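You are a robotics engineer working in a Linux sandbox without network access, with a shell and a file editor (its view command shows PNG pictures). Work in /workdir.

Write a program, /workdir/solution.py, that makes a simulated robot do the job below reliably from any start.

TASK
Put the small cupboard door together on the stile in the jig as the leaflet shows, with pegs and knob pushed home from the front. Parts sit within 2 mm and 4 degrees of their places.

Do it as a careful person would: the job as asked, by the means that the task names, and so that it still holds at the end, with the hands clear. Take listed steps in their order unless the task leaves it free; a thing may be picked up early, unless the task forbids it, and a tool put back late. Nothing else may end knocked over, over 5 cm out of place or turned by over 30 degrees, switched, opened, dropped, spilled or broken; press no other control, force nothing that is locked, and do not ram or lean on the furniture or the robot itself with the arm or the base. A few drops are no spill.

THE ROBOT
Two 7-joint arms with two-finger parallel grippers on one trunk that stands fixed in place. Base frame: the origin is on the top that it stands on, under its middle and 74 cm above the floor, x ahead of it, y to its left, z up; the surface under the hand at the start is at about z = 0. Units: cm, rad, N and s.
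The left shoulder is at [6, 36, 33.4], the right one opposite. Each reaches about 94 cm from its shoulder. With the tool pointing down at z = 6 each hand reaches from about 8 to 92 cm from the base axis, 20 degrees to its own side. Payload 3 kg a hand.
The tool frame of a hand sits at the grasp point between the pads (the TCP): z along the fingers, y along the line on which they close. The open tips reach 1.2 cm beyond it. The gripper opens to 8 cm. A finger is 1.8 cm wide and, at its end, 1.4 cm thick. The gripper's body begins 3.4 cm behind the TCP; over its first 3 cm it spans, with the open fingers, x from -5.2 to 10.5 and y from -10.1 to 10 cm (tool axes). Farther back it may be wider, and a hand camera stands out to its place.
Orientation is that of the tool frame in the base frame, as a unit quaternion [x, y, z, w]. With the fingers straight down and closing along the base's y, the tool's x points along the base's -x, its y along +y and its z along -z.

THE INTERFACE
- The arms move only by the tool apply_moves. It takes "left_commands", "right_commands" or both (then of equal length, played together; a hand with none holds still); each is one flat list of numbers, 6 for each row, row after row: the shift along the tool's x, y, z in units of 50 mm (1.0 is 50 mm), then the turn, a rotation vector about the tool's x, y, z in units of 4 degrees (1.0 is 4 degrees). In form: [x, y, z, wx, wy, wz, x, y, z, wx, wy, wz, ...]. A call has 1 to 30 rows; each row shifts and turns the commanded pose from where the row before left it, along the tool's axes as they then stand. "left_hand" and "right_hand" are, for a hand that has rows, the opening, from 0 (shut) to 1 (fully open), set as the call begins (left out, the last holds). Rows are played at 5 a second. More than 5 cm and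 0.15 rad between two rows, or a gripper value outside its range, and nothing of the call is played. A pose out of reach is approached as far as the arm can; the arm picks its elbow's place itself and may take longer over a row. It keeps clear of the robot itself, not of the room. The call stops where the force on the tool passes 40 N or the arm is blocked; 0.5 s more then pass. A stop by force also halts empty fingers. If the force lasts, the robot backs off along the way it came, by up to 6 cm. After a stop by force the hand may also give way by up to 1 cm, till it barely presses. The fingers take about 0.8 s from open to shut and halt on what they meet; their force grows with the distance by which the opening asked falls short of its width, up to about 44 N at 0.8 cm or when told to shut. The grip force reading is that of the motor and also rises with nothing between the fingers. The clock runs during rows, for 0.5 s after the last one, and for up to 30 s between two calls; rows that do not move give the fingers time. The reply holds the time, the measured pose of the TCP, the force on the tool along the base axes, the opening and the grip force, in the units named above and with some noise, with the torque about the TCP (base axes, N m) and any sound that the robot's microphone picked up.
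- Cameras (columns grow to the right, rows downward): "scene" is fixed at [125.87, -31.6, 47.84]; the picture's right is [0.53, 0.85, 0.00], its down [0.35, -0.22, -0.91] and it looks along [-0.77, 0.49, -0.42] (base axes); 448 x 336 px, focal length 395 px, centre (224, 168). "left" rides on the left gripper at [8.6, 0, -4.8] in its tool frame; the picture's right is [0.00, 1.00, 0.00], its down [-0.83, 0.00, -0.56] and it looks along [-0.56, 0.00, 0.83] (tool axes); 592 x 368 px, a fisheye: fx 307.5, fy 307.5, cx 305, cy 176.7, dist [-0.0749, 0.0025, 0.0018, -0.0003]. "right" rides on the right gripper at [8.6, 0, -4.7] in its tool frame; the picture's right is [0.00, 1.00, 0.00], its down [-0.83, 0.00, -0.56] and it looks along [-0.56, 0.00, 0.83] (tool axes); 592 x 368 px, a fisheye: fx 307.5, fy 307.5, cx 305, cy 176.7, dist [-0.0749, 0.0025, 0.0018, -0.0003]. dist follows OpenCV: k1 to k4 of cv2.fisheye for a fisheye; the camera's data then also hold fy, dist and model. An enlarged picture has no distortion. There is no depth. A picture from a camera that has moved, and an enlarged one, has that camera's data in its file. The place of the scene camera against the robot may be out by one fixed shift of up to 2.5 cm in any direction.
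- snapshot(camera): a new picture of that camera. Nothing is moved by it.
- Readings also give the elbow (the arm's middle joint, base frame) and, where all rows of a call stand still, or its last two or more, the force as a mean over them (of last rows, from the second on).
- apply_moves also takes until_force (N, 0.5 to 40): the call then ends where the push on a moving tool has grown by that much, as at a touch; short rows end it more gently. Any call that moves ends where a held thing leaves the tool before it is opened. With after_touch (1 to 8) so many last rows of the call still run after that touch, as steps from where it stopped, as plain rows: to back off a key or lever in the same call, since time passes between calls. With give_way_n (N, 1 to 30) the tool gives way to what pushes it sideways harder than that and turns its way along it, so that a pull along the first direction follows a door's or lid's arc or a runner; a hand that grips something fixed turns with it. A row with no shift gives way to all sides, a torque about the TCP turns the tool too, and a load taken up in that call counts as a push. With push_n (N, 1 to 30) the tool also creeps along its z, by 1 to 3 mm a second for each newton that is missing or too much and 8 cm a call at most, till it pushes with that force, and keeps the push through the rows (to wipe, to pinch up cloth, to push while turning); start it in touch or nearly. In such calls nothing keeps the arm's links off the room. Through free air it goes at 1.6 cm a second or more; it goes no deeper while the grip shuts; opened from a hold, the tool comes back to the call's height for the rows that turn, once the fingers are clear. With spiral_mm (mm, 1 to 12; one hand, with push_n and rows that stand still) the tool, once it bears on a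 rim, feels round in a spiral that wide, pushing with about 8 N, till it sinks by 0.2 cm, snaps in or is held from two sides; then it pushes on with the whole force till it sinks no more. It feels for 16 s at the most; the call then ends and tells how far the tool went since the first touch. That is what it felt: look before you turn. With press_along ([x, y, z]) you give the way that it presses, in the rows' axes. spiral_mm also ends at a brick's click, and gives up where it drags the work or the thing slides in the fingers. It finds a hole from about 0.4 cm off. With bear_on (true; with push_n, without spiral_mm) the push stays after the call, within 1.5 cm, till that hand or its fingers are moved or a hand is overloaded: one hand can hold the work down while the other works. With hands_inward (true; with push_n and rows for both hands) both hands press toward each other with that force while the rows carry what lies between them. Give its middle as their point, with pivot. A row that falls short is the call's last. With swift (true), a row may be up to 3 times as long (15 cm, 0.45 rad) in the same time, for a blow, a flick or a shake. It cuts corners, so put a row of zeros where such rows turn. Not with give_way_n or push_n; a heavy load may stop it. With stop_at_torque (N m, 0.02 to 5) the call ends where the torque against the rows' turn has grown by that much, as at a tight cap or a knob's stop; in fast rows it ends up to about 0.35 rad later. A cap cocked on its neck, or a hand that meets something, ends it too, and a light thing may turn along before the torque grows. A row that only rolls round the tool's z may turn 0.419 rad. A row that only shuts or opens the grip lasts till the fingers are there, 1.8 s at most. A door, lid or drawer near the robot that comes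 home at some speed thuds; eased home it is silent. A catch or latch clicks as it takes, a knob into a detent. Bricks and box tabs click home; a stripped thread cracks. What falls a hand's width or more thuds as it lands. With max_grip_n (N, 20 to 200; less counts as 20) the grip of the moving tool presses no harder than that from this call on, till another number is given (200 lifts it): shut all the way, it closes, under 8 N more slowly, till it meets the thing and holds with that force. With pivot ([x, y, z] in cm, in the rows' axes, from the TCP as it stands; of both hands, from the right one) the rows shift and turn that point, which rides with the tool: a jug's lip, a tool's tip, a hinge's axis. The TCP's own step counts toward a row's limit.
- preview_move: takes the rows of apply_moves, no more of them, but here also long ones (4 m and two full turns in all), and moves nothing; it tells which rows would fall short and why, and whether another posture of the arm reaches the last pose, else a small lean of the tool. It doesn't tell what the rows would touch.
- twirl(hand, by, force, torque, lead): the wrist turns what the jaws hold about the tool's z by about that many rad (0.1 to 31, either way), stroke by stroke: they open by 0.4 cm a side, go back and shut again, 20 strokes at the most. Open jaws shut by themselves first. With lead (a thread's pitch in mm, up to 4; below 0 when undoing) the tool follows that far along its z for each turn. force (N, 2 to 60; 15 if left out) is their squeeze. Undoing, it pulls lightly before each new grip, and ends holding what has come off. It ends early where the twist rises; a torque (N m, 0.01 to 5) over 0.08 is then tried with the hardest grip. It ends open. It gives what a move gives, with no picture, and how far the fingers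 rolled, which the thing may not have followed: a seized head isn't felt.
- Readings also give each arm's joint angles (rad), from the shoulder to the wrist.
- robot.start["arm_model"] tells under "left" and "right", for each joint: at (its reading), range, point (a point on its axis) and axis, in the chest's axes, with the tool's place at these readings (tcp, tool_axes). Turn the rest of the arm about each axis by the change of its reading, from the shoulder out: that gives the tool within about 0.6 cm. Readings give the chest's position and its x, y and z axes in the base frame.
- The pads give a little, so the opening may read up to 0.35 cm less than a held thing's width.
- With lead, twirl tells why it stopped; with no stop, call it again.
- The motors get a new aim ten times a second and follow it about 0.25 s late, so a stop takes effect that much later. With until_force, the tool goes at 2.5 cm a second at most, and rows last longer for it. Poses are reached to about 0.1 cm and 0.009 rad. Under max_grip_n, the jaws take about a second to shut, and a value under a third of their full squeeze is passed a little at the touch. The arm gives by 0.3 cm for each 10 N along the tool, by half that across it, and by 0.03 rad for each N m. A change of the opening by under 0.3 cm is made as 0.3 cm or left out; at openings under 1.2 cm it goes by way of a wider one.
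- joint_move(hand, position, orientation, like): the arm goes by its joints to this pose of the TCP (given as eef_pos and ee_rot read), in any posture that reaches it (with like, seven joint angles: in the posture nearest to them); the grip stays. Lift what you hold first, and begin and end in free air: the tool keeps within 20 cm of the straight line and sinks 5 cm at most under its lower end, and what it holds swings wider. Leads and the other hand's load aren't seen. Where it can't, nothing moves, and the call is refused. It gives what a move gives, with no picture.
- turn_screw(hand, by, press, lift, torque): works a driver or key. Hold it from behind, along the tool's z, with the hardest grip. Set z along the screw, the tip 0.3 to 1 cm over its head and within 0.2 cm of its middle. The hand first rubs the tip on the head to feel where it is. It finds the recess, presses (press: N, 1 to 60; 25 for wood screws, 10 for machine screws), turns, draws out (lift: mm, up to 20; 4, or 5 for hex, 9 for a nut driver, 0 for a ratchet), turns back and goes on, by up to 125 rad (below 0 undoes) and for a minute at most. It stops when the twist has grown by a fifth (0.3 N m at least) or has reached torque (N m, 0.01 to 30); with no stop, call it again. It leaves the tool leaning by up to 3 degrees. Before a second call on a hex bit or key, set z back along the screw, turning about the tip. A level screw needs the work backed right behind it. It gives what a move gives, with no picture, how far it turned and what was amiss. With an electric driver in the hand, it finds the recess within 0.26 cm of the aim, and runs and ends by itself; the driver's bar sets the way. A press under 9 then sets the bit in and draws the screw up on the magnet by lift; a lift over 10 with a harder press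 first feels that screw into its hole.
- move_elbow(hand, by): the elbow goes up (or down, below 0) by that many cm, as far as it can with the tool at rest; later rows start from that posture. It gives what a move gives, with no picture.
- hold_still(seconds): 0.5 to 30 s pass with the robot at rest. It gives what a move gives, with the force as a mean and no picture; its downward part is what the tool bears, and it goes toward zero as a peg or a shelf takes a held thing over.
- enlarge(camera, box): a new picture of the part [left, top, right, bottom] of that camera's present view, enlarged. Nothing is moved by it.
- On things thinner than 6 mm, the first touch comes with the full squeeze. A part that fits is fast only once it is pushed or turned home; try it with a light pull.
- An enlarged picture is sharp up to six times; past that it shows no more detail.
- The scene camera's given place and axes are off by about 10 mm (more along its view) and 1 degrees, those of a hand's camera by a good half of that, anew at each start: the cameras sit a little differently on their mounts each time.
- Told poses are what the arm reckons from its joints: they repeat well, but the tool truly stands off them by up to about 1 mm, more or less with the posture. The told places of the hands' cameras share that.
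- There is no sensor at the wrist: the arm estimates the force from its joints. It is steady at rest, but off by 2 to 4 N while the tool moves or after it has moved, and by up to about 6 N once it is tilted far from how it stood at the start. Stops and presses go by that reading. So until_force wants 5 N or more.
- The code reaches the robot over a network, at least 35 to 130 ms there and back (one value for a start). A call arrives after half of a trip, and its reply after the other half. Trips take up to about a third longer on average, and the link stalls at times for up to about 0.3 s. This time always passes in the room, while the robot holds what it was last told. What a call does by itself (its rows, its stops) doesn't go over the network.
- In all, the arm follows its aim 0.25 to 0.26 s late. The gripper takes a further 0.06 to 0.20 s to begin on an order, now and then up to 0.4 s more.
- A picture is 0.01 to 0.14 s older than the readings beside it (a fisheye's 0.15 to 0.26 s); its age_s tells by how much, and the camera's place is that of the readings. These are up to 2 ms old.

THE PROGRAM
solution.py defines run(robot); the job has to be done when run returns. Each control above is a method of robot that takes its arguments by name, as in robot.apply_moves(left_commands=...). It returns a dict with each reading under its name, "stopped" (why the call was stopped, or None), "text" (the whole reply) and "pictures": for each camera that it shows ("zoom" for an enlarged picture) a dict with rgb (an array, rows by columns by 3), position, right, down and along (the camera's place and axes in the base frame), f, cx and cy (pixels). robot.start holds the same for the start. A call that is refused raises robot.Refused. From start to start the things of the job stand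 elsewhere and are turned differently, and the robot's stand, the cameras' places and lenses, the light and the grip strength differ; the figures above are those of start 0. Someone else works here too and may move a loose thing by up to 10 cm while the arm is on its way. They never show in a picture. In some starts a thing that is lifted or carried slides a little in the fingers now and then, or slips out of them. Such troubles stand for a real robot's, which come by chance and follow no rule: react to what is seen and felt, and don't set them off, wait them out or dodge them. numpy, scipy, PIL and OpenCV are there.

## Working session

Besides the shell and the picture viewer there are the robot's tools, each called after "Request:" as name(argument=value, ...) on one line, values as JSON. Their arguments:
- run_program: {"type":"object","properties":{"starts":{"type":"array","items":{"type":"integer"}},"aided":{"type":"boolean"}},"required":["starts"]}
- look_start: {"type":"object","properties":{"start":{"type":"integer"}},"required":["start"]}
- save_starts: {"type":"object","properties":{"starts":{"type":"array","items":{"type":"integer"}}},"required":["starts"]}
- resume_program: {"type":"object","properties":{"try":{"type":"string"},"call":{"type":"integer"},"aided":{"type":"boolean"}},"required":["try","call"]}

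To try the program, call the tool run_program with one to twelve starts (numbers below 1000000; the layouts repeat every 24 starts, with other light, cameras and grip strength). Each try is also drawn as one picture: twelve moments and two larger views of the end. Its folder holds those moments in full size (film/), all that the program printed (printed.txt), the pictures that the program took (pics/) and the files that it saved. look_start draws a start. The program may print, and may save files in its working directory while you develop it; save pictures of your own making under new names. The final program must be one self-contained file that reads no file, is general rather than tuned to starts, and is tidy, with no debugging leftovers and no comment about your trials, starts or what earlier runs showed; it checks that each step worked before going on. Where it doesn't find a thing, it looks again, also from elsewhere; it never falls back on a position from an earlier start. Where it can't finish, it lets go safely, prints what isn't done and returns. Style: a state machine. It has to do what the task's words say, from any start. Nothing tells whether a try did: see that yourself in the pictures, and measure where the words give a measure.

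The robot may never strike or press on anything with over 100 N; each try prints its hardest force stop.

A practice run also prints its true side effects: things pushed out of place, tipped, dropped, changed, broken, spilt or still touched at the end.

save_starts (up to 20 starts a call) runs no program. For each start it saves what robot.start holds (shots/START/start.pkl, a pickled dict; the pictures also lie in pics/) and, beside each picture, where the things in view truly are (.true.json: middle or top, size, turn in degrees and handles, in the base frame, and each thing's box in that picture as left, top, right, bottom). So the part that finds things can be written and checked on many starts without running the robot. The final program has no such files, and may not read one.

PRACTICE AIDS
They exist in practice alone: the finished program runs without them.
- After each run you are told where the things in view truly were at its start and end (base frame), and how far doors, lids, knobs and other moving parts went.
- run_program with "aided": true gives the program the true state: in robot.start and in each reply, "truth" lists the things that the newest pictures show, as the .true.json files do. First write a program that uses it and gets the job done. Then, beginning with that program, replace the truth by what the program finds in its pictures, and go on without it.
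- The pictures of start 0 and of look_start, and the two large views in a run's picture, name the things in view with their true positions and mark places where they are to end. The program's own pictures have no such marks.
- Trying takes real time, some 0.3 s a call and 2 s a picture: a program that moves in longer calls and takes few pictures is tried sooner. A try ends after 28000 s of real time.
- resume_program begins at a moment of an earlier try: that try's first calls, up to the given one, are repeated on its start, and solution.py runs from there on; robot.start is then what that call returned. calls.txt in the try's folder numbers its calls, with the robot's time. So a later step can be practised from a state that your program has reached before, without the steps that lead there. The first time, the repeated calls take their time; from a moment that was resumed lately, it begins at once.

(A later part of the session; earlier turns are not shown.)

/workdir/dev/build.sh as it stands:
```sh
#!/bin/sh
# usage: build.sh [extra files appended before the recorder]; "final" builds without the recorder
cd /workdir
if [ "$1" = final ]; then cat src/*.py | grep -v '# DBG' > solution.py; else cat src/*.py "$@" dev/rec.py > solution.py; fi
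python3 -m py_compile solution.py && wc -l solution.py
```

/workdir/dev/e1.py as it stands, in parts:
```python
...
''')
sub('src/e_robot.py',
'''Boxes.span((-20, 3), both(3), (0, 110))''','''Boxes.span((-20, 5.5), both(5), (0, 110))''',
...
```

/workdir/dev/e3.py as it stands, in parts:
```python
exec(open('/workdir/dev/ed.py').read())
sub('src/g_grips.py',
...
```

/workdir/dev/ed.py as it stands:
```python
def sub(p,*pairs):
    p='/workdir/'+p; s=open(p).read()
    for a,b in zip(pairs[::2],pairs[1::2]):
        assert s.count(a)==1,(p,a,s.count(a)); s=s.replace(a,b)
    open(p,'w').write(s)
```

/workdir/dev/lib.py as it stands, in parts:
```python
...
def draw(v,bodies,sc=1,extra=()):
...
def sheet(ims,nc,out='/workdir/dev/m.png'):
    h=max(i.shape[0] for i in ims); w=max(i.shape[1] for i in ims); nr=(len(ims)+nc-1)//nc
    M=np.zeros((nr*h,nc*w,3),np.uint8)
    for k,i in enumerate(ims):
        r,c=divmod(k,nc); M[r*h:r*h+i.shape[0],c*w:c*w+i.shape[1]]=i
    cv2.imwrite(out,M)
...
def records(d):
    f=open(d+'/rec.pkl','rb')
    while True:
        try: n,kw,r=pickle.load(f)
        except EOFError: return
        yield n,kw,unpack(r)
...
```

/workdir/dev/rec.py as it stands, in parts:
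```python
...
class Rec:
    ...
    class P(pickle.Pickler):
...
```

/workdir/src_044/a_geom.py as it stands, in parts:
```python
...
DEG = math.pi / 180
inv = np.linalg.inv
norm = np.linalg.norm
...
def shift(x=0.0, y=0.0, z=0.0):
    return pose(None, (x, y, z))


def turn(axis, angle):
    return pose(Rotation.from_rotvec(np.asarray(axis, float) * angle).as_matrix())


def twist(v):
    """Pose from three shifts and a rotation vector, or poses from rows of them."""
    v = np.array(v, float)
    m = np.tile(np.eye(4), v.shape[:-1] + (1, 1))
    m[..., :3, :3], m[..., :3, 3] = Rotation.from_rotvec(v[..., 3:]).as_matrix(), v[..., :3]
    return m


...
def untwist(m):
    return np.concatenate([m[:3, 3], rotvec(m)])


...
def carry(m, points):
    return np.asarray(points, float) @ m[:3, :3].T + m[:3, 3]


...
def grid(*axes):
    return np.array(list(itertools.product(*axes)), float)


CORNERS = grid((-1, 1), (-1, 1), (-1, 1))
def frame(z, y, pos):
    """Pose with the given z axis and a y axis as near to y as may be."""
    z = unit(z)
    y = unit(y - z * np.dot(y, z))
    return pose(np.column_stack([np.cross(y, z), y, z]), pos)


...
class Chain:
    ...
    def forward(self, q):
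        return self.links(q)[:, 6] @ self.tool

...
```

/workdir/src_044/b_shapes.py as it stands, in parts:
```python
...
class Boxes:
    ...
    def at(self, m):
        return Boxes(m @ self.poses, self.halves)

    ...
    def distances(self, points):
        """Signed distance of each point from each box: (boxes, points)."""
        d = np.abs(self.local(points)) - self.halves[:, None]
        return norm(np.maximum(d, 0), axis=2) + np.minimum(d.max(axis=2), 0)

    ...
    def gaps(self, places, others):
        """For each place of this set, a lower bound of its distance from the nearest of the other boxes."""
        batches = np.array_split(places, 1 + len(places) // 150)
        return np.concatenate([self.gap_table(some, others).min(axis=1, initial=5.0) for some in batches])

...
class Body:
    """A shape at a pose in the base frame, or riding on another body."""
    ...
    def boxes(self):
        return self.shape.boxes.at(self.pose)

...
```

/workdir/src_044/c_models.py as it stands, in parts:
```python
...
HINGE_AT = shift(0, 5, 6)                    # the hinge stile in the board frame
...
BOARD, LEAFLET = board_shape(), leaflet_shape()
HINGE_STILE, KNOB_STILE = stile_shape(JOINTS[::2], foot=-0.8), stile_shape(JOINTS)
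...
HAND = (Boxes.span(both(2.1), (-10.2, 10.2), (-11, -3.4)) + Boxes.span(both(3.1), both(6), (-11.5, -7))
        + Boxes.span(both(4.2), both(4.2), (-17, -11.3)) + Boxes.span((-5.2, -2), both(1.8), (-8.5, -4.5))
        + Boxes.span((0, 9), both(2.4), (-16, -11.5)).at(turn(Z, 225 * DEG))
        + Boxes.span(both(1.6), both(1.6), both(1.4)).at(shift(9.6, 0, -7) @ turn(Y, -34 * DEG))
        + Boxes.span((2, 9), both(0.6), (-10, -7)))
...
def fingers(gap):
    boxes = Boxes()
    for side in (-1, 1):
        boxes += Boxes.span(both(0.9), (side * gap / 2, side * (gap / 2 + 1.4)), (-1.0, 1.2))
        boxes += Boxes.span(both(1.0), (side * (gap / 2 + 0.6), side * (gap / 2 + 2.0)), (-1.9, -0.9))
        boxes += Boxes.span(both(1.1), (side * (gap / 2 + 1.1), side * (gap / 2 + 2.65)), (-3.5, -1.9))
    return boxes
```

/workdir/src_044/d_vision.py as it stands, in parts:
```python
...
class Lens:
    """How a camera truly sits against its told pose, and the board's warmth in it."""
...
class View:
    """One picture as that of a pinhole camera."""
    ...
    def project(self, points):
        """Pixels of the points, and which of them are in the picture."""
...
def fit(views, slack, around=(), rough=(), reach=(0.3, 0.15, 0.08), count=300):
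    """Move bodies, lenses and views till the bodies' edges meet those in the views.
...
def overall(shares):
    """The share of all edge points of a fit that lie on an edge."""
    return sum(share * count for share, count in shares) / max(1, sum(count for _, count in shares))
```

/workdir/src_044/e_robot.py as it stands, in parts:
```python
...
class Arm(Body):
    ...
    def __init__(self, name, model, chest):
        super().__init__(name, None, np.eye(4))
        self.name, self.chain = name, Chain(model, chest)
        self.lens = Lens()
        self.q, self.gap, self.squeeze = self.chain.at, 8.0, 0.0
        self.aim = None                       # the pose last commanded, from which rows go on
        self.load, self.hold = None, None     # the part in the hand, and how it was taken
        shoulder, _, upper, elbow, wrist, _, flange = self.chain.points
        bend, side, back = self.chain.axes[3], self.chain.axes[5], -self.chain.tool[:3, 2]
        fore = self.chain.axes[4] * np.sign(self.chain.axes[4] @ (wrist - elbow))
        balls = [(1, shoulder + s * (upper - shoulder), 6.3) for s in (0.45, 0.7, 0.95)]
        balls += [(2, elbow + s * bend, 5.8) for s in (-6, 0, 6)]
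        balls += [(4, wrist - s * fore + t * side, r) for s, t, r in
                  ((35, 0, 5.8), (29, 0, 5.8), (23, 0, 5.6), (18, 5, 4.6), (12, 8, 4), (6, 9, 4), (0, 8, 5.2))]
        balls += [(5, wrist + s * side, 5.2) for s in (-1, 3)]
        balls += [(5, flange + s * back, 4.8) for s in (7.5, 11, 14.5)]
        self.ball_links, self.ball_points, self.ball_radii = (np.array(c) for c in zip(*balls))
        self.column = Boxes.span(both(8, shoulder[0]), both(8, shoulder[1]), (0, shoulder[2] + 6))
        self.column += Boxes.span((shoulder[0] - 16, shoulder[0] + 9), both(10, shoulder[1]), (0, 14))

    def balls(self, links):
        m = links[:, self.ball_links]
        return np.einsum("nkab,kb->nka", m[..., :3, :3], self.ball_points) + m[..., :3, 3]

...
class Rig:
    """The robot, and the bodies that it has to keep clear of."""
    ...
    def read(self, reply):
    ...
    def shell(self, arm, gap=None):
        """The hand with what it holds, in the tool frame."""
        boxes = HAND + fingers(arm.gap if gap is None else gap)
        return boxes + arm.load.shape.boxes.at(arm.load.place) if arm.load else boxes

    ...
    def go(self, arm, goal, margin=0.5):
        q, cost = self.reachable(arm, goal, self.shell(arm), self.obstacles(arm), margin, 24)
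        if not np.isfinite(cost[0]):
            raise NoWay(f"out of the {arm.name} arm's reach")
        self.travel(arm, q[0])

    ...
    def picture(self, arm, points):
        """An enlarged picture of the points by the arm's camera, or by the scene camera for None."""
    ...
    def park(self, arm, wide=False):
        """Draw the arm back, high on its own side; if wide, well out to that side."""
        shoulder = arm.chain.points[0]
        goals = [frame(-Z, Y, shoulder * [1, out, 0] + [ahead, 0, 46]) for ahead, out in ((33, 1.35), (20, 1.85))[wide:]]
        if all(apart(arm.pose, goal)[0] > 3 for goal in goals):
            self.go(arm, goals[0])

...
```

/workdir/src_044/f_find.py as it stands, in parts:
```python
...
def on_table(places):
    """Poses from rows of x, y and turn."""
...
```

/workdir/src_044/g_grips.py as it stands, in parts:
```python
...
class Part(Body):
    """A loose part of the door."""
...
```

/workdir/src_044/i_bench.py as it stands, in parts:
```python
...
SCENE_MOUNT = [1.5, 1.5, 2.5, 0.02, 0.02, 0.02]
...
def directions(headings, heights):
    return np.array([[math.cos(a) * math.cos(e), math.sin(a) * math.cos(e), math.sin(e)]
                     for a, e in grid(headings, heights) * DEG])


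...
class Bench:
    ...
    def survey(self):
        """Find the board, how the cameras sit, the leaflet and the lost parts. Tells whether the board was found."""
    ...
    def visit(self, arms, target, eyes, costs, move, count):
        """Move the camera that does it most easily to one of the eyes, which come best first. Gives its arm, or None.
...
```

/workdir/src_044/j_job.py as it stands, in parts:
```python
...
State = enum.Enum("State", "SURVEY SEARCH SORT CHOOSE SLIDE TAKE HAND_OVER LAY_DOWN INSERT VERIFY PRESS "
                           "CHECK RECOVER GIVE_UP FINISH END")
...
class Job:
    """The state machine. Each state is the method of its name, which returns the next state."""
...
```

```bash
cd /workdir && dev/build.sh final && cmp solution.py dev/solution_044.py && echo restored; ls runs/045_start109 runs/045_start109/pics; cat dev/lib.py | head -60
```

```text
2808 solution.py
restored
runs/045_start109:
calls.txt
film
film.png
pics
printed.txt
solution.py

runs/045_start109/pics:
579_zoom.json
579_zoom.png
580_left.json
580_left.png
581_right.json
581_right.png
582_scene.json
582_scene.png
import pickle,glob,time,sys
exec(''.join(open(f).read() for f in sorted(glob.glob('/workdir/src/*.py'))))
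def log(*a): print(*a)
def keep(*a): pass
np.set_printoptions(precision=3,suppress=True,linewidth=150)
def draw(v,bodies,sc=1,extra=()):
    im=cv2.resize(v.rgb[...,::-1].copy(),None,fx=sc,fy=sc,interpolation=cv2.INTER_CUBIC if sc>=1 else cv2.INTER_AREA)
    scr=boxes_of(list(bodies)+list(extra))
    for k,b in enumerate(bodies):
        pts,n=v.outline(b,scr,900)
        if len(pts):
            px,_=v.project(carry(b.pose,pts))
            for p in (px+0.5)*sc: cv2.circle(im,(int(p[0]),int(p[1])),0,[(0,255,0),(0,0,255),(255,0,255),(0,255,255)][k%4],-1)
    return im
def sheet(ims,nc,out='/workdir/dev/m.png'):
    h=max(i.shape[0] for i in ims); w=max(i.shape[1] for i in ims); nr=(len(ims)+nc-1)//nc
    M=np.zeros((nr*h,nc*w,3),np.uint8)
    for k,i in enumerate(ims):
        r,c=divmod(k,nc); M[r*h:r*h+i.shape[0],c*w:c*w+i.shape[1]]=i
    cv2.imwrite(out,M)
def ortho(v,F,xr,yr,s,grid=1):
    A,Bq=np.meshgrid(np.arange(xr[0],xr[1],1/s)+.5/s,np.arange(yr[0],yr[1],1/s)+.5/s)
    px,ok=v.project(carry(F,np.dstack([A,Bq,0*A])))
    im=cv2.remap(v.rgb[...,::-1].copy(),px.astype('f4'),None,cv2.INTER_CUBIC)
    for g in np.arange(math.ceil(xr[0]/grid)*grid,xr[1],grid):
        x=int((g-xr[0])*s); im[::4,x]=(0,255,0); cv2.putText(im,f'{g:g}',(x,12),0,.4,(0,0,255),1)
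    for g in np.arange(math.ceil(yr[0]/grid)*grid,yr[1],grid):
        y=int((g-yr[0])*s); im[y,::4]=(0,255,0); cv2.putText(im,f'{g:g}',(0,y),0,.4,(0,0,255),1)
    return im
def unpack(r):
    if isinstance(r,str): return r
    r['pictures']={c:{**p,'rgb':cv2.imdecode(np.frombuffer(p['rgb'],np.uint8),1)} for c,p in r['pictures'].items()}; return r
def records(d):
    f=open(d+'/rec.pkl','rb')
    while True:
        try: n,kw,r=pickle.load(f)
        except EOFError: return
        yield n,kw,unpack(r)
class End(BaseException): pass
class Replay:
    class Refused(Exception): pass
    def __init__(s,d,upto=10**9):
        s.it=records(d); s.start=next(s.it)[2]; s.n=0; s.upto=upto; s.truth=s.start.get('truth'); s.time=0
    def __getattr__(s,name):
        def call(**kw):
            s.n+=1
            try: n,k,r=next(s.it)
            except StopIteration: raise End('end')
            if n!=name or s.n>s.upto: raise End(f'call {s.n}: recorded {n}, asked {name}')
            if isinstance(r,str): raise s.Refused(r)
            s.time=r.get('time',s.time)
            if r.get('truth'): s.truth=r['truth']
            return r
        return call
def true_things(start):
    import json
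    T={}
    for c in ['scene','right','left']:
        for t in json.load(open(f'/workdir/shots/{start%24}/pics/000_{c}.true.json'))['things']: T[t['name'],tuple(t['centre'])]=t
    return list(T.values())
```

View /workdir/runs/045_start109/film.png

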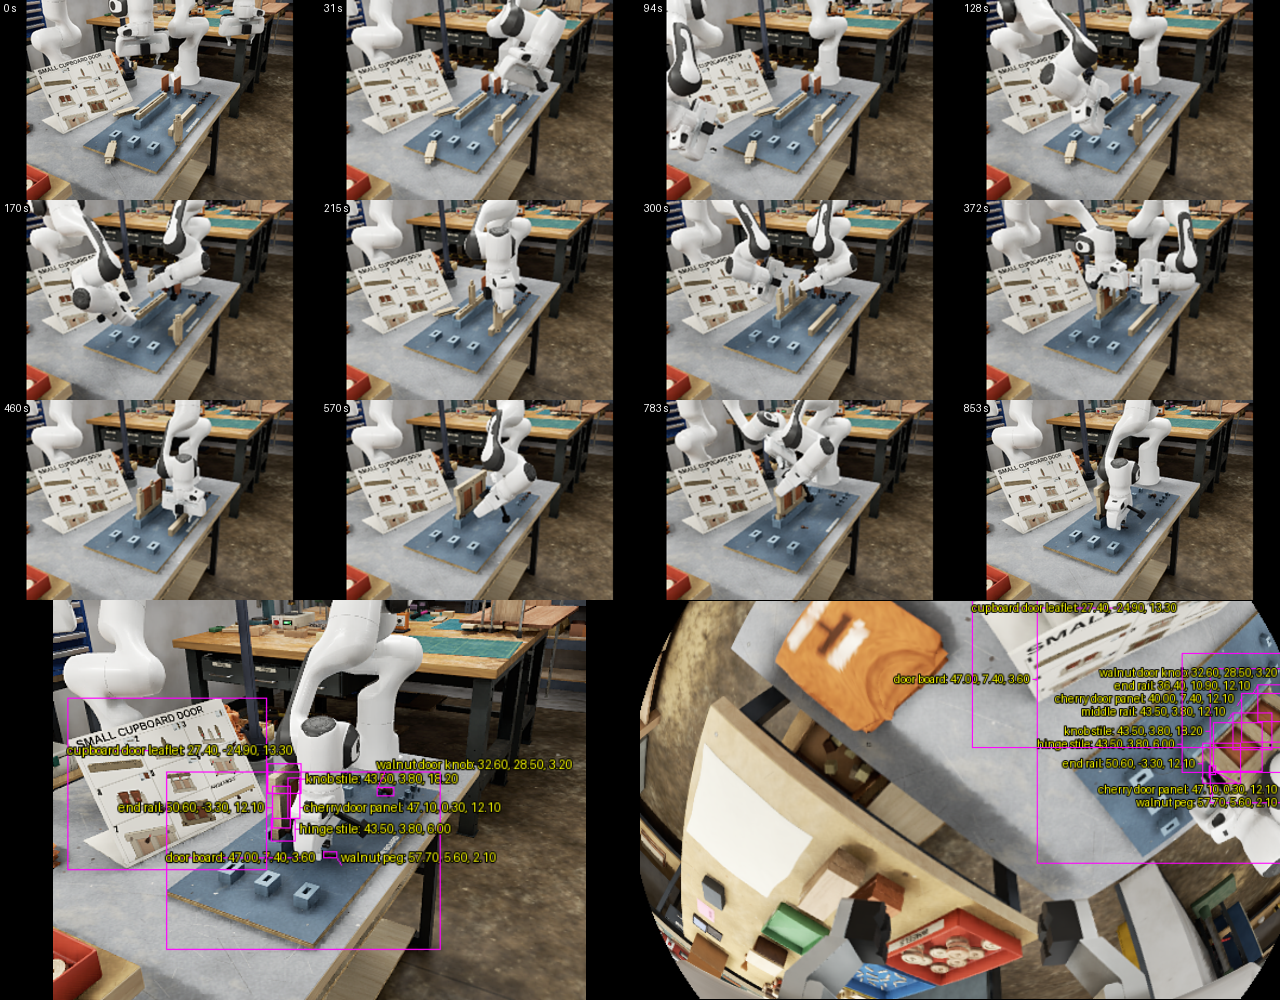

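```bash
cd /workdir && export OMP_NUM_THREADS=1 && cat > dev/t80.py <<'E'
exec(open('/workdir/dev/lib.py').read())
import json
start=next(records('runs/042_start1021'))[2]
class R: pass
r=R(); r.start=start
rig=Rig(r); arm=rig.left
q=np.array([0.457, 0.648, 0.098, 1.962, -0.117, 0.574, -1.604])
tool=arm.chain.forward(q)[0]; print('fk',tool[:3,3], tool[:3,:3])
board=on_table([47.0,7.4,135*DEG])[0]
stile=Body('stile',KNOB_STILE,board@HINGE_AT@shift(0,0,12.2)@turn(X,math.pi))
links=arm.chain.links(q); balls=arm.balls(links)[0]
for l,b,rad in zip(arm.ball_links,balls,arm.ball_radii): print(l,carry(inv(board),b),rad,'gap',round(stile.boxes.distances(b[None]).min()-rad,2))
for j in range(7): print('joint',j,carry(inv(board)@links[0,j],arm.chain.points[j]), (inv(board)@links[0,j])[:3,:3]@arm.chain.axes[j])
print('hand',HAND.gaps(tool[None],stile.boxes), carry(inv(board),tool[:3,3]))
print(arm.chain.points,arm.chain.axes,arm.chain.at,arm.chain.low,arm.chain.high,arm.chain.tool)
j=json.load(open('runs/045_start109/pics/579_zoom.json')); j['rgb']=cv2.imread('runs/045_start109/pics/579_zoom.png')[...,::-1]
v=View(j,Lens()); im=draw(v,[stile],2)
for b,rad in zip(balls,arm.ball_radii):
    p,_=v.project(b[None]); cv2.circle(im,tuple((2*p[0]).astype(int).tolist()),int(2*v.f*rad/norm(b-v.eye)),(0,0,255),1)
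cv2.imwrite('dev/m.png',im)
E
python3 dev/t80.py
```

```text
fk [57.15   4.151  3.811] [[ 0.62   0.784 -0.029]
 [ 0.784 -0.62   0.023]
 [-0.    -0.037 -0.999]]
1 [41.081  6.009 44.731] 6.3 gap 31.25
1 [36.567  4.472 51.031] 6.3 gap 32.82
1 [32.052  2.935 57.331] 6.3 gap 35.8
2 [23.203  7.084 53.984] 5.8 gap 29.89
2 [24.686  1.281 53.63 ] 5.8 gap 30.09
2 [26.169 -4.522 53.276] 5.8 gap 31.17
4 [16.153 -0.978 54.903] 5.8 gap 29.79
4 [13.119 -1.438 49.747] 5.8 gap 24.64
4 [10.085 -1.899 44.592] 5.6 gap 19.88
4 [ 8.302 -7.227 40.299] 4.6 gap 18.77
4 [  5.715 -10.655  35.145] 4.0 gap 17.22
4 [  2.83  -12.104  29.99 ] 4.0 gap 15.06
4 [ -0.354 -11.576  24.834] 5.2 gap 11.17
5 [-1.695 -2.677 24.827] 5.2 gap 3.16
5 [-1.099 -6.632 24.83 ] 5.2 gap 6.56
5 [-10.122  -4.968  21.299] 4.8 gap 4.29
5 [-10.25   -4.985  24.796] 4.8 gap 5.48
5 [-10.379  -5.001  28.294] 4.8 gap 7.58
joint 0 [49.208  8.775 33.39 ] [ 0.  0. -1.]
joint 1 [49.208  8.775 33.39 ] [ 0.322 -0.947  0.   ]
joint 2 [31.149  2.627 58.591] [ 0.571  0.195 -0.797]
joint 3 [24.686  1.281 53.63 ] [ 0.247 -0.967 -0.059]
joint 4 [-1.546 -3.666 24.828] [0.506 0.077 0.859]
joint 5 [-1.546 -3.666 24.828] [ 0.149 -0.989  0.001]
joint 6 [-9.846 -4.933 13.804] [-0.037 -0.005  0.999]
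hand [0.392] [-9.475 -4.879  3.811]
[[ 6.   35.99 33.39]
 [ 6.   35.99 33.39]
 [-5.57 32.71 62.62]
 [ 1.82 34.64 65.76]
 [37.42 44.16 52.19]
 [37.42 44.16 52.19]
 [45.92 46.46 41.49]] [[ 0.     0.    -1.   ]
 [-0.273  0.962  0.   ]
 [ 0.366  0.104 -0.925]
 [-0.256  0.967  0.007]
 [-0.816 -0.22   0.535]
 [-0.26   0.966  0.   ]
 [-0.    -0.     1.   ]] [-0.276 -0.39   0.019  2.525  0.008  1.006 -0.263] [-2.862 -1.728 -2.862  0.105 -2.862 -0.576 -3.648] [2.862 1.728 2.862 3.037 2.862 3.124 2.077] [[-1.     0.     0.001 45.93 ]
 [ 0.     1.     0.    46.46 ]
 [-0.     0.001 -1.    31.49 ]
 [ 0.     0.     0.     1.   ]]
```

View /workdir/dev/m.png

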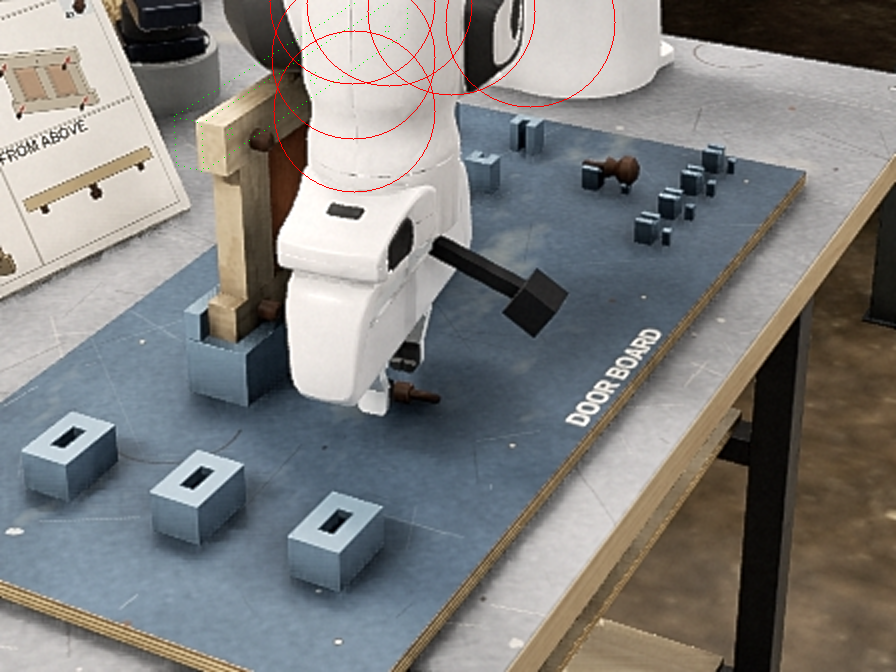

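```bash
cd /workdir && export OMP_NUM_THREADS=1 && cat >> dev/t80.py <<'E'
B=Body('board',BOARD,board); H=Body('h',HINGE_STILE,board@HINGE_AT)
j2=json.load(open('runs/045_start109/pics/582_scene.json')); j2['rgb']=cv2.imread('runs/045_start109/pics/582_scene.png')[...,::-1]
lens=v.lens; v2=View(j2,lens)
best=[]
for s in 0.015*grid(range(-3,4),range(-3,4)):
    lens.fix=twist((0,0,0,*s,0))
    sh=fit([v,v2],{B:None,H:None,stile:None,lens:SCENE_MOUNT},rough=(1,),reach=(0.8,0.5,0.3,0.2,0.1),count=150)
    best.append((overall(sh.values()),lens.fix))
sc,lens.fix=max(best,key=lambda t:t[0]); print(sc,untwist(lens.fix))
ims=[]
for vv,s in((v,1.5),(v2,4)):
    im=draw(vv,[stile,B],s)
    for b,rad in zip(balls,arm.ball_radii):
        p,_=vv.project(b[None]); cv2.circle(im,tuple((s*(p[0]+.5)).astype(int).tolist()),int(s*vv.f*rad/norm(b-vv.eye)),(0,0,255),1)
    ims.append(im)
ims[1]=ims[1][100:1000,700:1400]
sheet(ims,2)
print(rig.right.chain.axes,rig.right.chain.low,rig.right.chain.high,rig.right.chain.at)
E
python3 dev/t80.py | tail -12
```

```text
 [-0.    -0.     1.   ]] [-0.276 -0.39   0.019  2.525  0.008  1.006 -0.263] [-2.862 -1.728 -2.862  0.105 -2.862 -0.576 -3.648] [2.862 1.728 2.862 3.037 2.862 3.124 2.077] [[-1.     0.     0.001 45.93 ]
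 [ 0.     1.     0.    46.46 ]
 [-0.     0.001 -1.    31.49 ]
 [ 0.     0.     0.     1.   ]]
0.48166259168704156 [-0.515  1.554  2.464  0.015 -0.01   0.018]
[[ 0.     0.     1.   ]
 [-0.585  0.811  0.   ]
 [ 0.035  0.025  0.999]
 [-0.642  0.767  0.003]
 [ 0.654  0.55  -0.519]
 [-0.644  0.765 -0.   ]
 [-0.001 -0.001 -1.   ]] [-2.862 -1.728 -2.862  0.105 -2.862 -0.576 -3.648] [2.862 1.728 2.862 3.037 2.862 3.124 2.077] [ 0.625  0.044  0.072  2.073 -0.004  1.026  0.7  ]
```

View /workdir/dev/m.png

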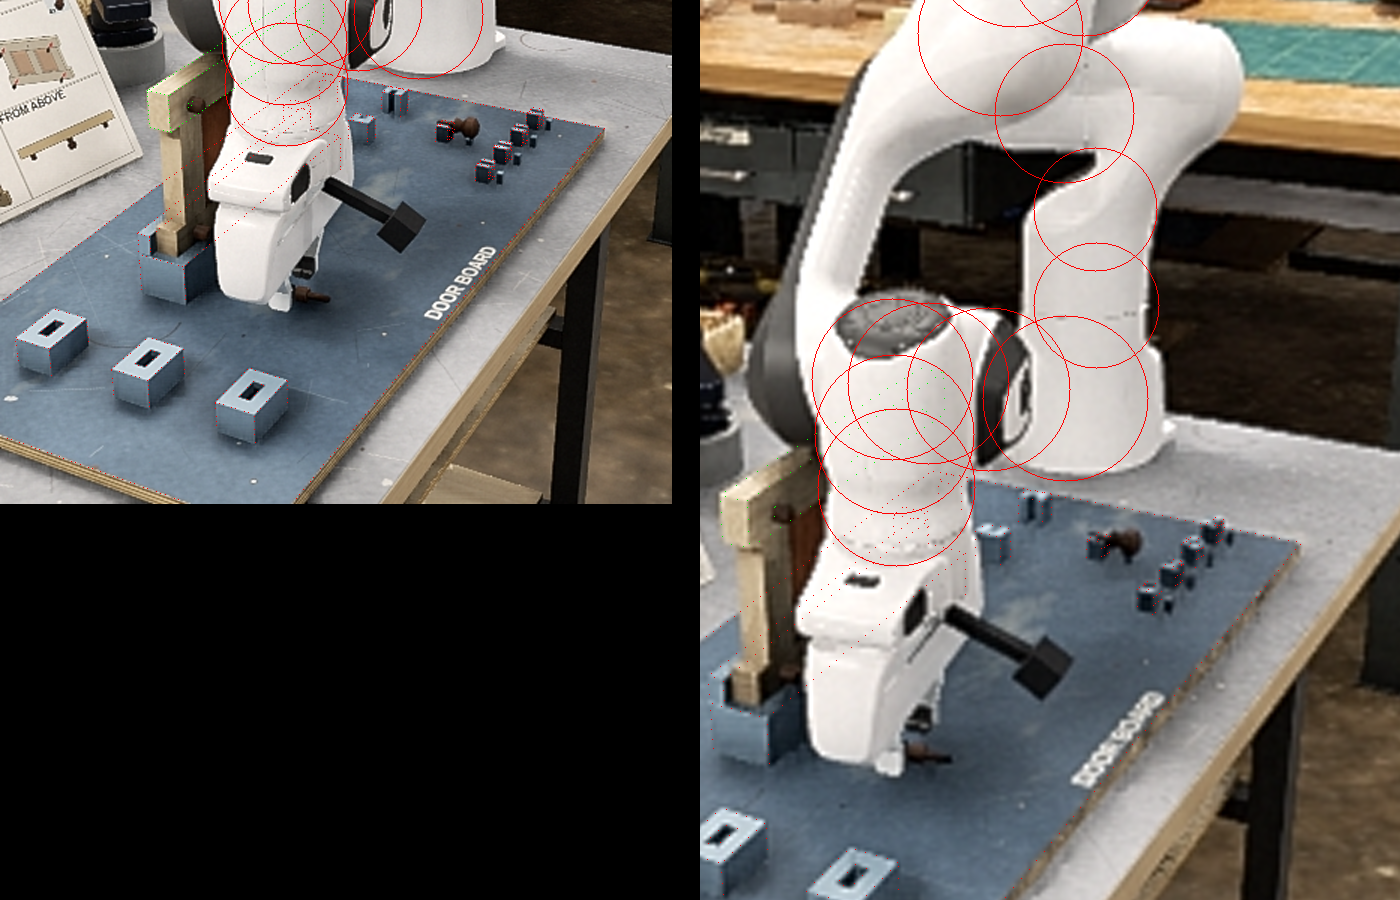

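```bash
cd /workdir && export OMP_NUM_THREADS=1 && ls runs/042_start1021/film; cat > dev/t81.py <<'E'
exec(open('/workdir/dev/lib.py').read())
import os,re
d=sys.argv[1]; want=[int(a) for a in sys.argv[2:]]
class R: pass
r=R(); r.start=next(records(d))[2]
ck=sorted(glob.glob(d+'/ck/*.pkl'))[1]
def _named():
    G=globals(); N={k:v for k,v in G.items() if not k.startswith('_') and isinstance(v,(type,list,Shape))}
    for k,(sh,g) in Part.KINDS.items(): N['grips '+k]=g
    return N
N={**_named(),'robot':r,'views':[]}
class U(pickle.Unpickler):
    def persistent_load(s,k): return N[k]
n,job=U(open(ck,'rb')).load()
rig=Rig(r); rig.scene_lens=job.rig.scene_lens
T=[]
f=open(d+'/rec.pkl','rb')
while True:
    try: n,kw,x=pickle.load(f)
    except EOFError: break
    if not isinstance(x,str) and 'left_joint angles' in x: T.append((x['time'],{k:v for k,v in x.items() if k!='pictures'}))
ims=[]
for k,fn in enumerate(sorted(glob.glob(d+'/film/*.png'))):
    if k not in want: continue
    t=float(re.findall(r'([0-9.]+)s',os.path.basename(fn))[0]); tt,x=min(T,key=lambda e:abs(e[0]-t)); rig.read(x); print(fn,t,tt)
    im=cv2.imread(fn); pic=dict(r.start['pictures']['scene']); s0=im.shape[1]/pic['rgb'].shape[1]; s=4
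    im=cv2.resize(im,None,fx=s/s0,fy=s/s0,interpolation=cv2.INTER_CUBIC)
    v=View(pic,rig.scene_lens); pts=[]
    for arm in rig.arms:
        for b,rad in zip(arm.balls(arm.chain.links(arm.q))[0],arm.ball_radii):
            p,_=v.project(b[None]); cv2.circle(im,tuple((s*(p[0]+.5)).astype(int).tolist()),int(s*v.f*rad/norm(b-v.eye)),(0,0,255) if arm.name=='left' else (255,0,0),1)
        bx=rig.shell(arm).at(arm.pose)
        for m,h in zip(bx.poses,bx.halves):
            p=(s*(v.project(carry(m,CORNERS*h))[0]+.5)).astype(np.int32); cv2.polylines(im,[cv2.convexHull(p)],True,(0,200,0),1)
        pts.append(arm.middle)
    c=(s*v.project(min(pts,key=lambda p:p[2])[None]+[0,0,20])[0][0]).astype(int)
    x0=int(np.clip(c[0]-330,0,im.shape[1]-660)); y0=int(np.clip(c[1]-330,0,im.shape[0]-660))
    ims.append(im[y0:y0+660,x0:x0+660])
sheet(ims,2)
E
ls runs/042_start1021/film | head -3
```

```text
00_0s.png
01_27s.png
02_92s.png
03_118s.png
04_156s.png
05_204s.png
06_282s.png
07_353s.png
08_445s.png
09_548s.png
10_755s.png
11_883s.png
00_0s.png
01_27s.png
02_92s.png
```

View /workdir/runs/042_start1021/film.png

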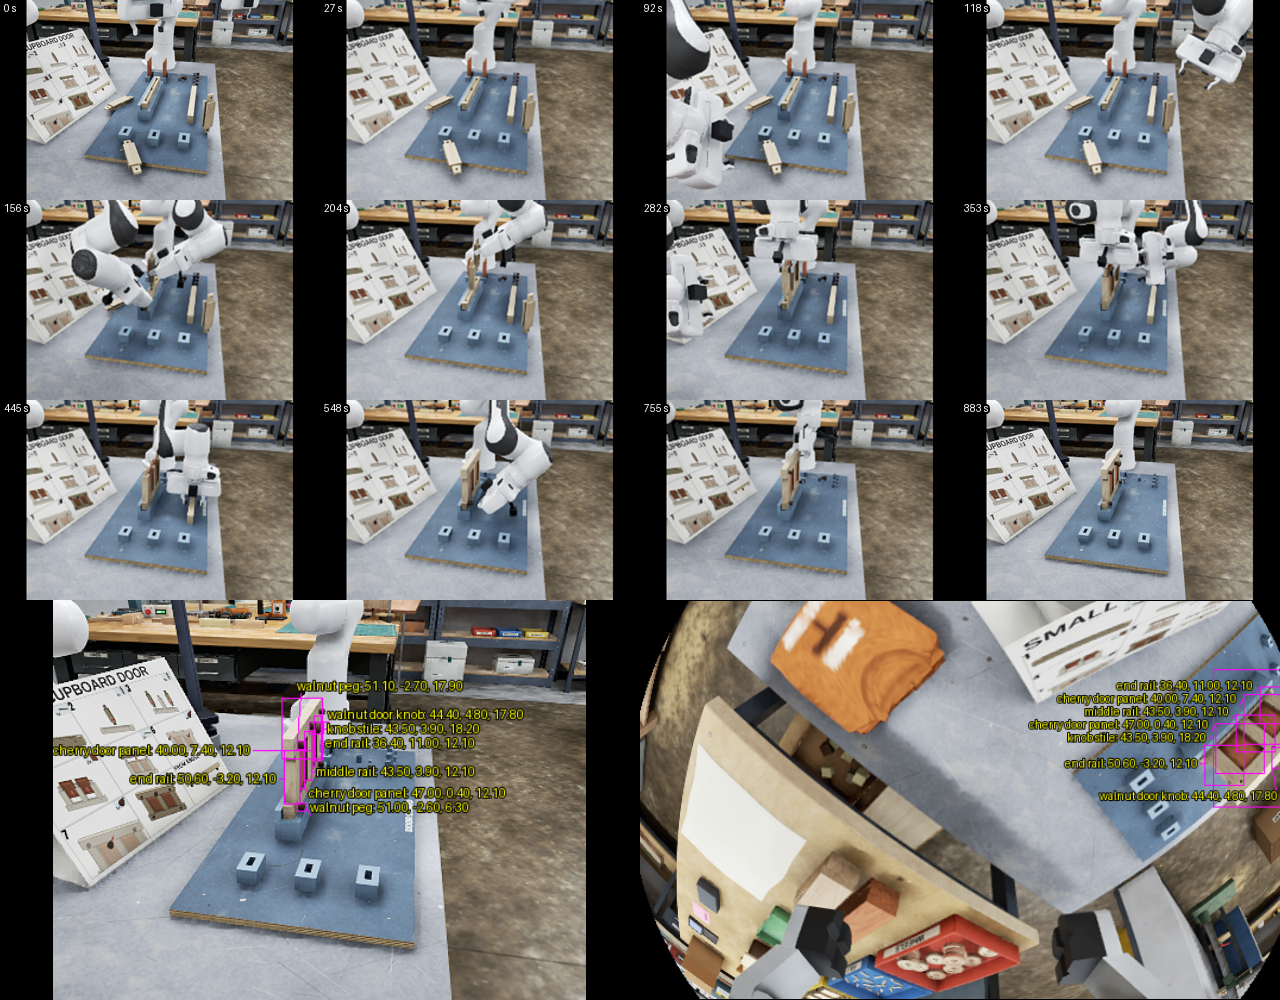

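```bash
cd /workdir && export OMP_NUM_THREADS=1 && python3 - <<'E'
import glob,json,numpy as np
for d in sorted(glob.glob('runs/04[23]_*')+glob.glob('runs/039_*')):
    j=json.load(open(d+'/pics/000_scene.json')); p=np.array(j['position']); a=np.array(j['along']); dn=np.array(j['down'])
    t=np.array([40,0,55])-p; row=j['cy']+j['f']*(t@dn)/(t@a)
    if row>-10: print(d,p,round(row))
E
```

```text
runs/039_start1012 [159.78   5.27  57.44] 5
runs/039_start1013 [152.21 -53.36  42.85] 19
runs/039_start1017 [162.61 -27.82  59.92] 6
runs/043_start1035 [161.98 -15.87  60.98] 12
runs/043_start1037 [147.2  -61.45  42.36] 16
runs/043_start1041 [166.87 -21.15  51.03] 15
```

```bash
cd /workdir && export OMP_NUM_THREADS=1 && python3 - <<'E'
exec(open('dev/ed.py').read())
sub('src/e_robot.py','''        bend, side, back = self.chain.axes[3], self.chain.axes[5], -self.chain.tool[:3, 2]
''','''        bend, back = self.chain.axes[3], -self.chain.tool[:3, 2]
        side = self.chain.axes[5] * np.sign(-shoulder[1])     # each forearm bows inward, round the wrist
''')
E
python3 dev/t81.py runs/043_start1041 4 5 6 7 8 9
```

```text
runs/043_start1041/film/04_172s.png 172.0 172.3
runs/043_start1041/film/05_244s.png 244.0 244.3
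runs/043_start1041/film/06_304s.png 304.0 303.8
runs/043_start1041/film/07_424s.png 424.0 423.5
runs/043_start1041/film/08_582s.png 582.0 582.3
runs/043_start1041/film/09_760s.png 760.0 760.0
```

View /workdir/dev/m.png

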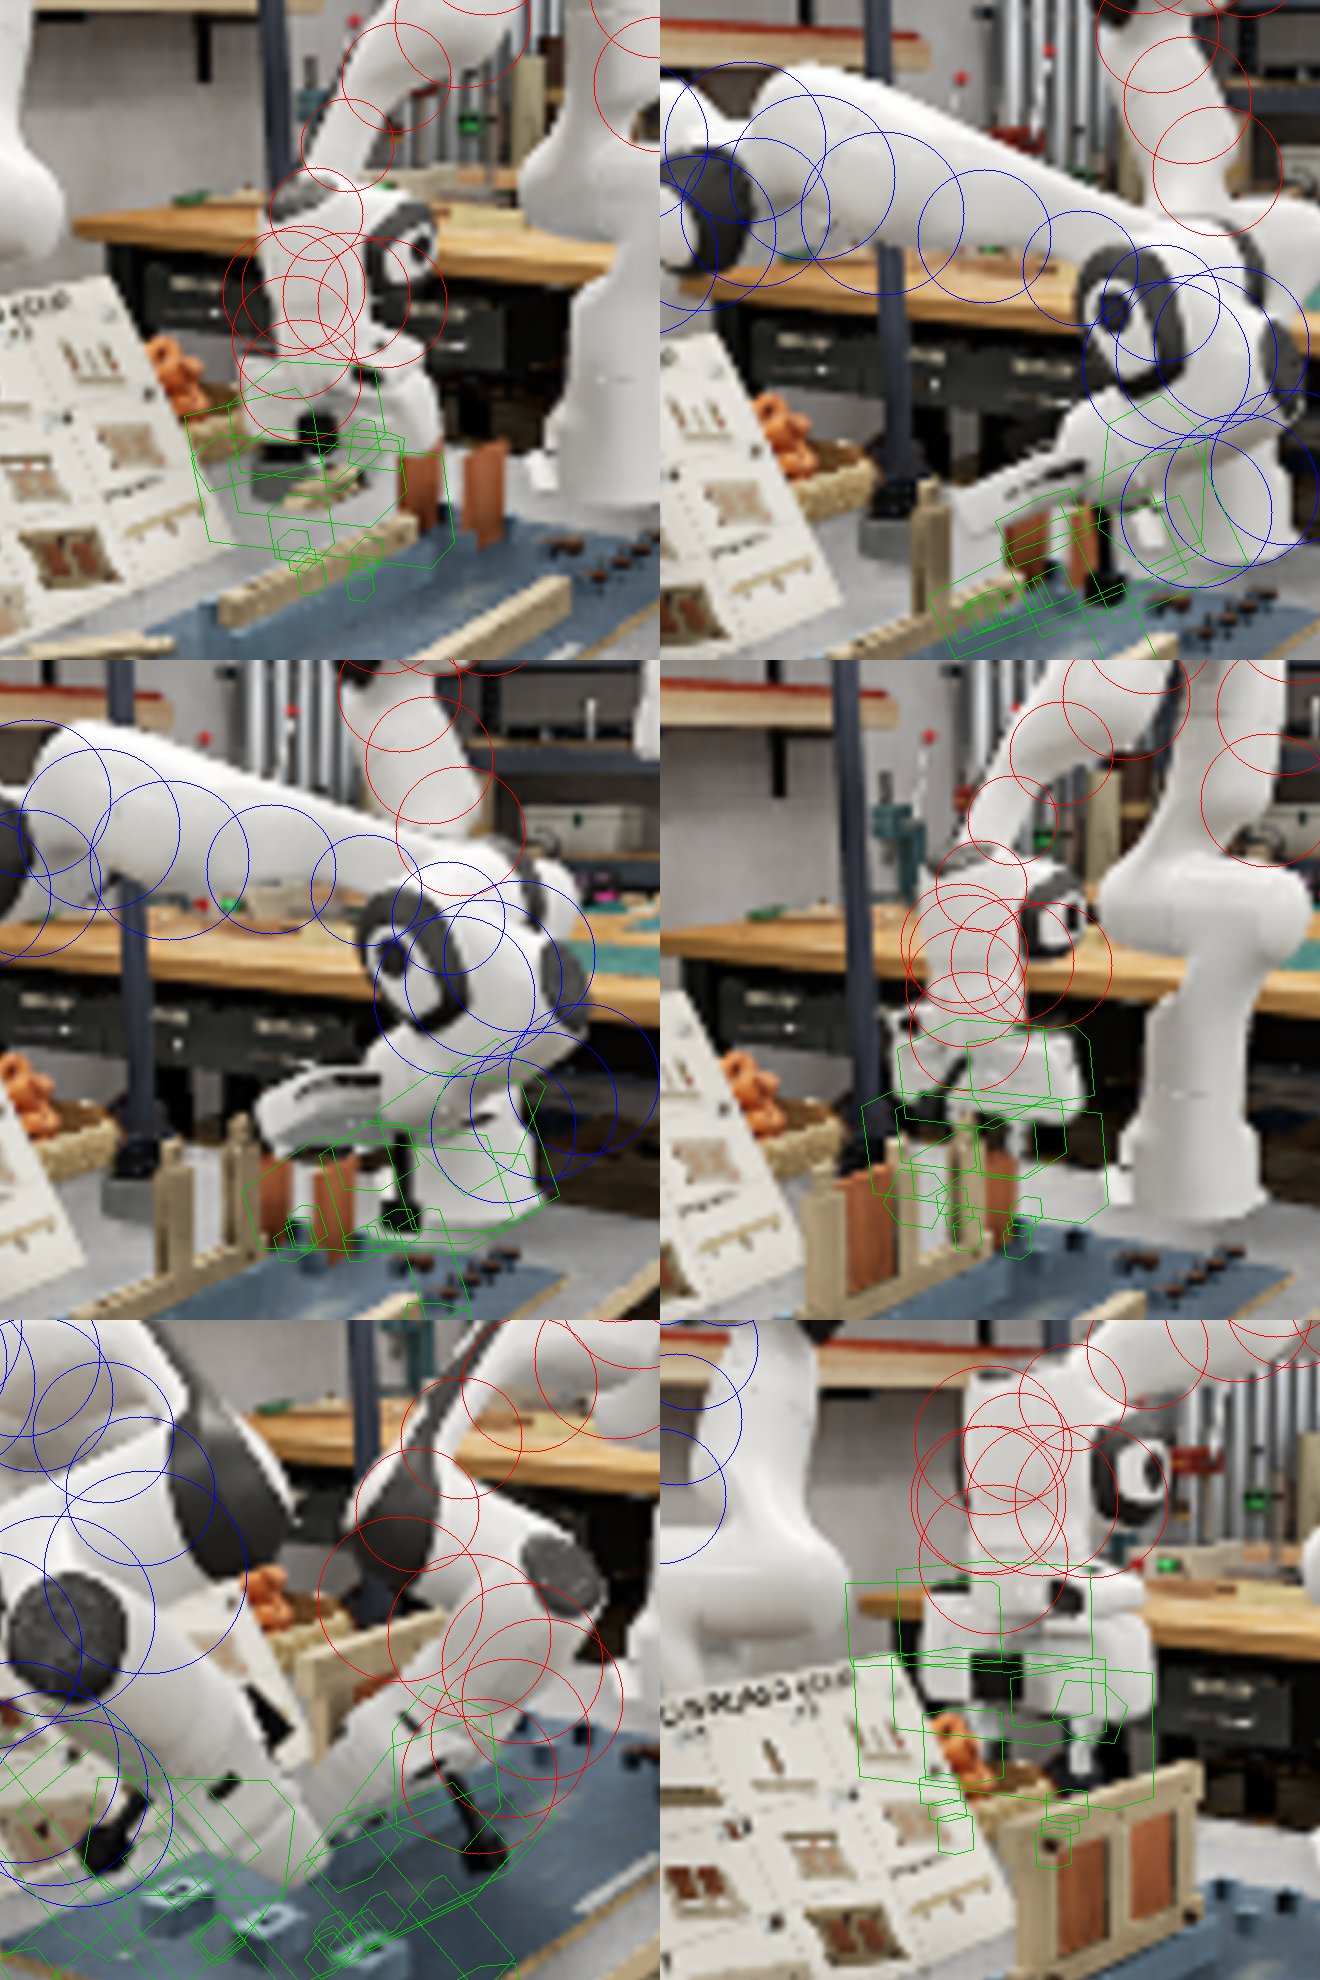

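```bash
cd /workdir && cat > dev/probe.py <<'E'


def _probe(self):
    import pickle
    rig, out = self.rig, []
    self.bench.survey()
    for arm in rig.arms:
        other = rig.other(arm); s = np.sign(arm.chain.points[0, 1])
        for roll, tilt in ((0, 0), (90, 0), (-90, 0), (0, 40)):
            try:
                rig.park(other)
                goal = shift(58, 8 * s, 24) @ turn(X, -s * tilt * DEG) @ turn(Z, roll * DEG) @ frame(-Z, Y, (0, 0, 0))
                rig.go(arm, goal)
                pts = arm.middle + [0, 0, 16] + CORNERS * [16, 16, 20]
                views = [rig.picture(None, pts)]
                tgt = arm.middle + [0, 0, 16]
                eyes = tgt + 42 * directions(np.array([60, 75, 90, 105, 120]) * -s, (10, 25, 40))
                if self.bench.visit([other], tgt, eyes, np.zeros(len(eyes)), rig.travel, 15):
                    views.append(rig.picture(other, pts))
                out.append((arm.name, arm.pose, arm.q, arm.gap, [(v.rgb, v.pose, v.f, v.centre) for v in views]))
            except Trouble as e:
                print(arm.name, roll, tilt, e)
    pickle.dump(out, open('probe.pkl', 'wb'))
    return State.END


Job.survey = _probe
E
dev/build.sh dev/probe.py
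```

```text
2943 solution.py
```

Request:
run_program(starts=[1041], aided=true)

```text
start 1041: the program ran to its end; ended at 155 s after 92 calls; force stops 0; side effects: none; picture: runs/046_start1041/film.png
truly, at the start (base frame, cm): knob stile middle [54.8, 8.1, 3.0], turned 135.0 degrees; end rail middle [49.9, -23.5, 2.4], turned 9.0 degrees; middle rail middle [40.9, -11.7, 2.4], turned 43.0 degrees; end rail middle [72.0, -21.2, 2.4], turned -75.0 degrees; cherry door panel middle [26.5, 15.2, 6.5], turned 135.0 degrees; cherry door panel middle [21.2, 9.9, 6.5], turned 135.0 degrees; walnut peg middle [41.8, 21.3, 3.2], turned 135.0 degrees; walnut peg middle [38.6, 24.5, 3.2], turned 135.0 degrees; walnut peg middle [35.5, 27.7, 3.2], turned 135.0 degrees; walnut peg middle [32.3, 30.9, 3.2], turned 135.0 degrees; walnut door knob middle [32.7, 21.4, 3.2], turned 135.0 degrees; hinge stile middle [43.5, -3.2, 6.0], turned 135.0 degrees; door board middle [47.0, 0.4, 3.6], turned 135.0 degrees; cupboard door leaflet middle [27.0, -29.9, 13.3], turned 137.0 degrees
truly, at the end (base frame, cm): knob stile middle [54.8, 8.1, 3.0], turned 135.0 degrees; end rail middle [49.9, -23.5, 2.4], turned 9.0 degrees; middle rail middle [40.9, -11.7, 2.4], turned 43.0 degrees; end rail middle [72.0, -21.2, 2.4], turned -75.0 degrees; cherry door panel middle [26.5, 15.2, 6.5], turned 135.0 degrees; cherry door panel middle [21.2, 9.9, 6.5], turned 135.0 degrees; walnut peg middle [41.8, 21.3, 3.2], turned 135.0 degrees; walnut peg middle [38.6, 24.5, 3.2], turned 135.0 degrees; walnut peg middle [35.5, 27.7, 3.2], turned 135.0 degrees; walnut peg middle [32.3, 30.9, 3.2], turned 135.0 degrees; walnut door knob middle [32.7, 21.4, 3.2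], turned 135.0 degrees; hinge stile middle [43.5, -3.2, 6.0], turned 135.0 degrees; door board middle [47.0, 0.4, 3.6], turned 135.0 degrees; cupboard door leaflet middle [27.0, -29.9, 13.3], turned 137.0 degrees
real 149 cpu 18
```

```bash
cd /workdir && dev/build.sh final && export OMP_NUM_THREADS=1 && cat > dev/t82.py <<'E'
exec(open('/workdir/dev/lib.py').read())
d=glob.glob('runs/046_*')[0]
class R: pass
r=R(); r.start=next(records(d))[2]; rig=Rig(r)
ims=[]; which=sys.argv[1]; cam=int(sys.argv[2])
for name,m,q,gap,views in pickle.load(open(d+'/probe.pkl','rb')):
    if name!=which or len(views)<=cam: continue
    arm=getattr(rig,name); rgb,P,f,c=views[cam]
    s=650/max(rgb.shape[:2]); im=cv2.resize(rgb[...,::-1].copy(),None,fx=s,fy=s,interpolation=cv2.INTER_CUBIC)
    def pr(p):
        p=carry(inv(P),p); return (s*(c+f*p[...,:2]/p[...,2:]+.5)).astype(np.int32)
    for b,rad in zip(arm.balls(arm.chain.links(q))[0],arm.ball_radii):
        cv2.circle(im,tuple(pr(b).tolist()),int(s*f*rad/norm(b-P[:3,3])),(0,0,255),1)
    bx=(HAND+fingers(gap)).at(m)
    for k,(mm,h) in enumerate(zip(bx.poses,bx.halves)): cv2.polylines(im,[cv2.convexHull(pr(carry(mm,CORNERS*h)))],True,(255,0,255) if k==4 else (0,200,0),1)
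    ims.append(im)
sheet(ims,2)
E
python3 dev/t82.py left 0; cp dev/m.png dev/m2.png; python3 dev/t82.py right 0
```

```text
2809 solution.py
```

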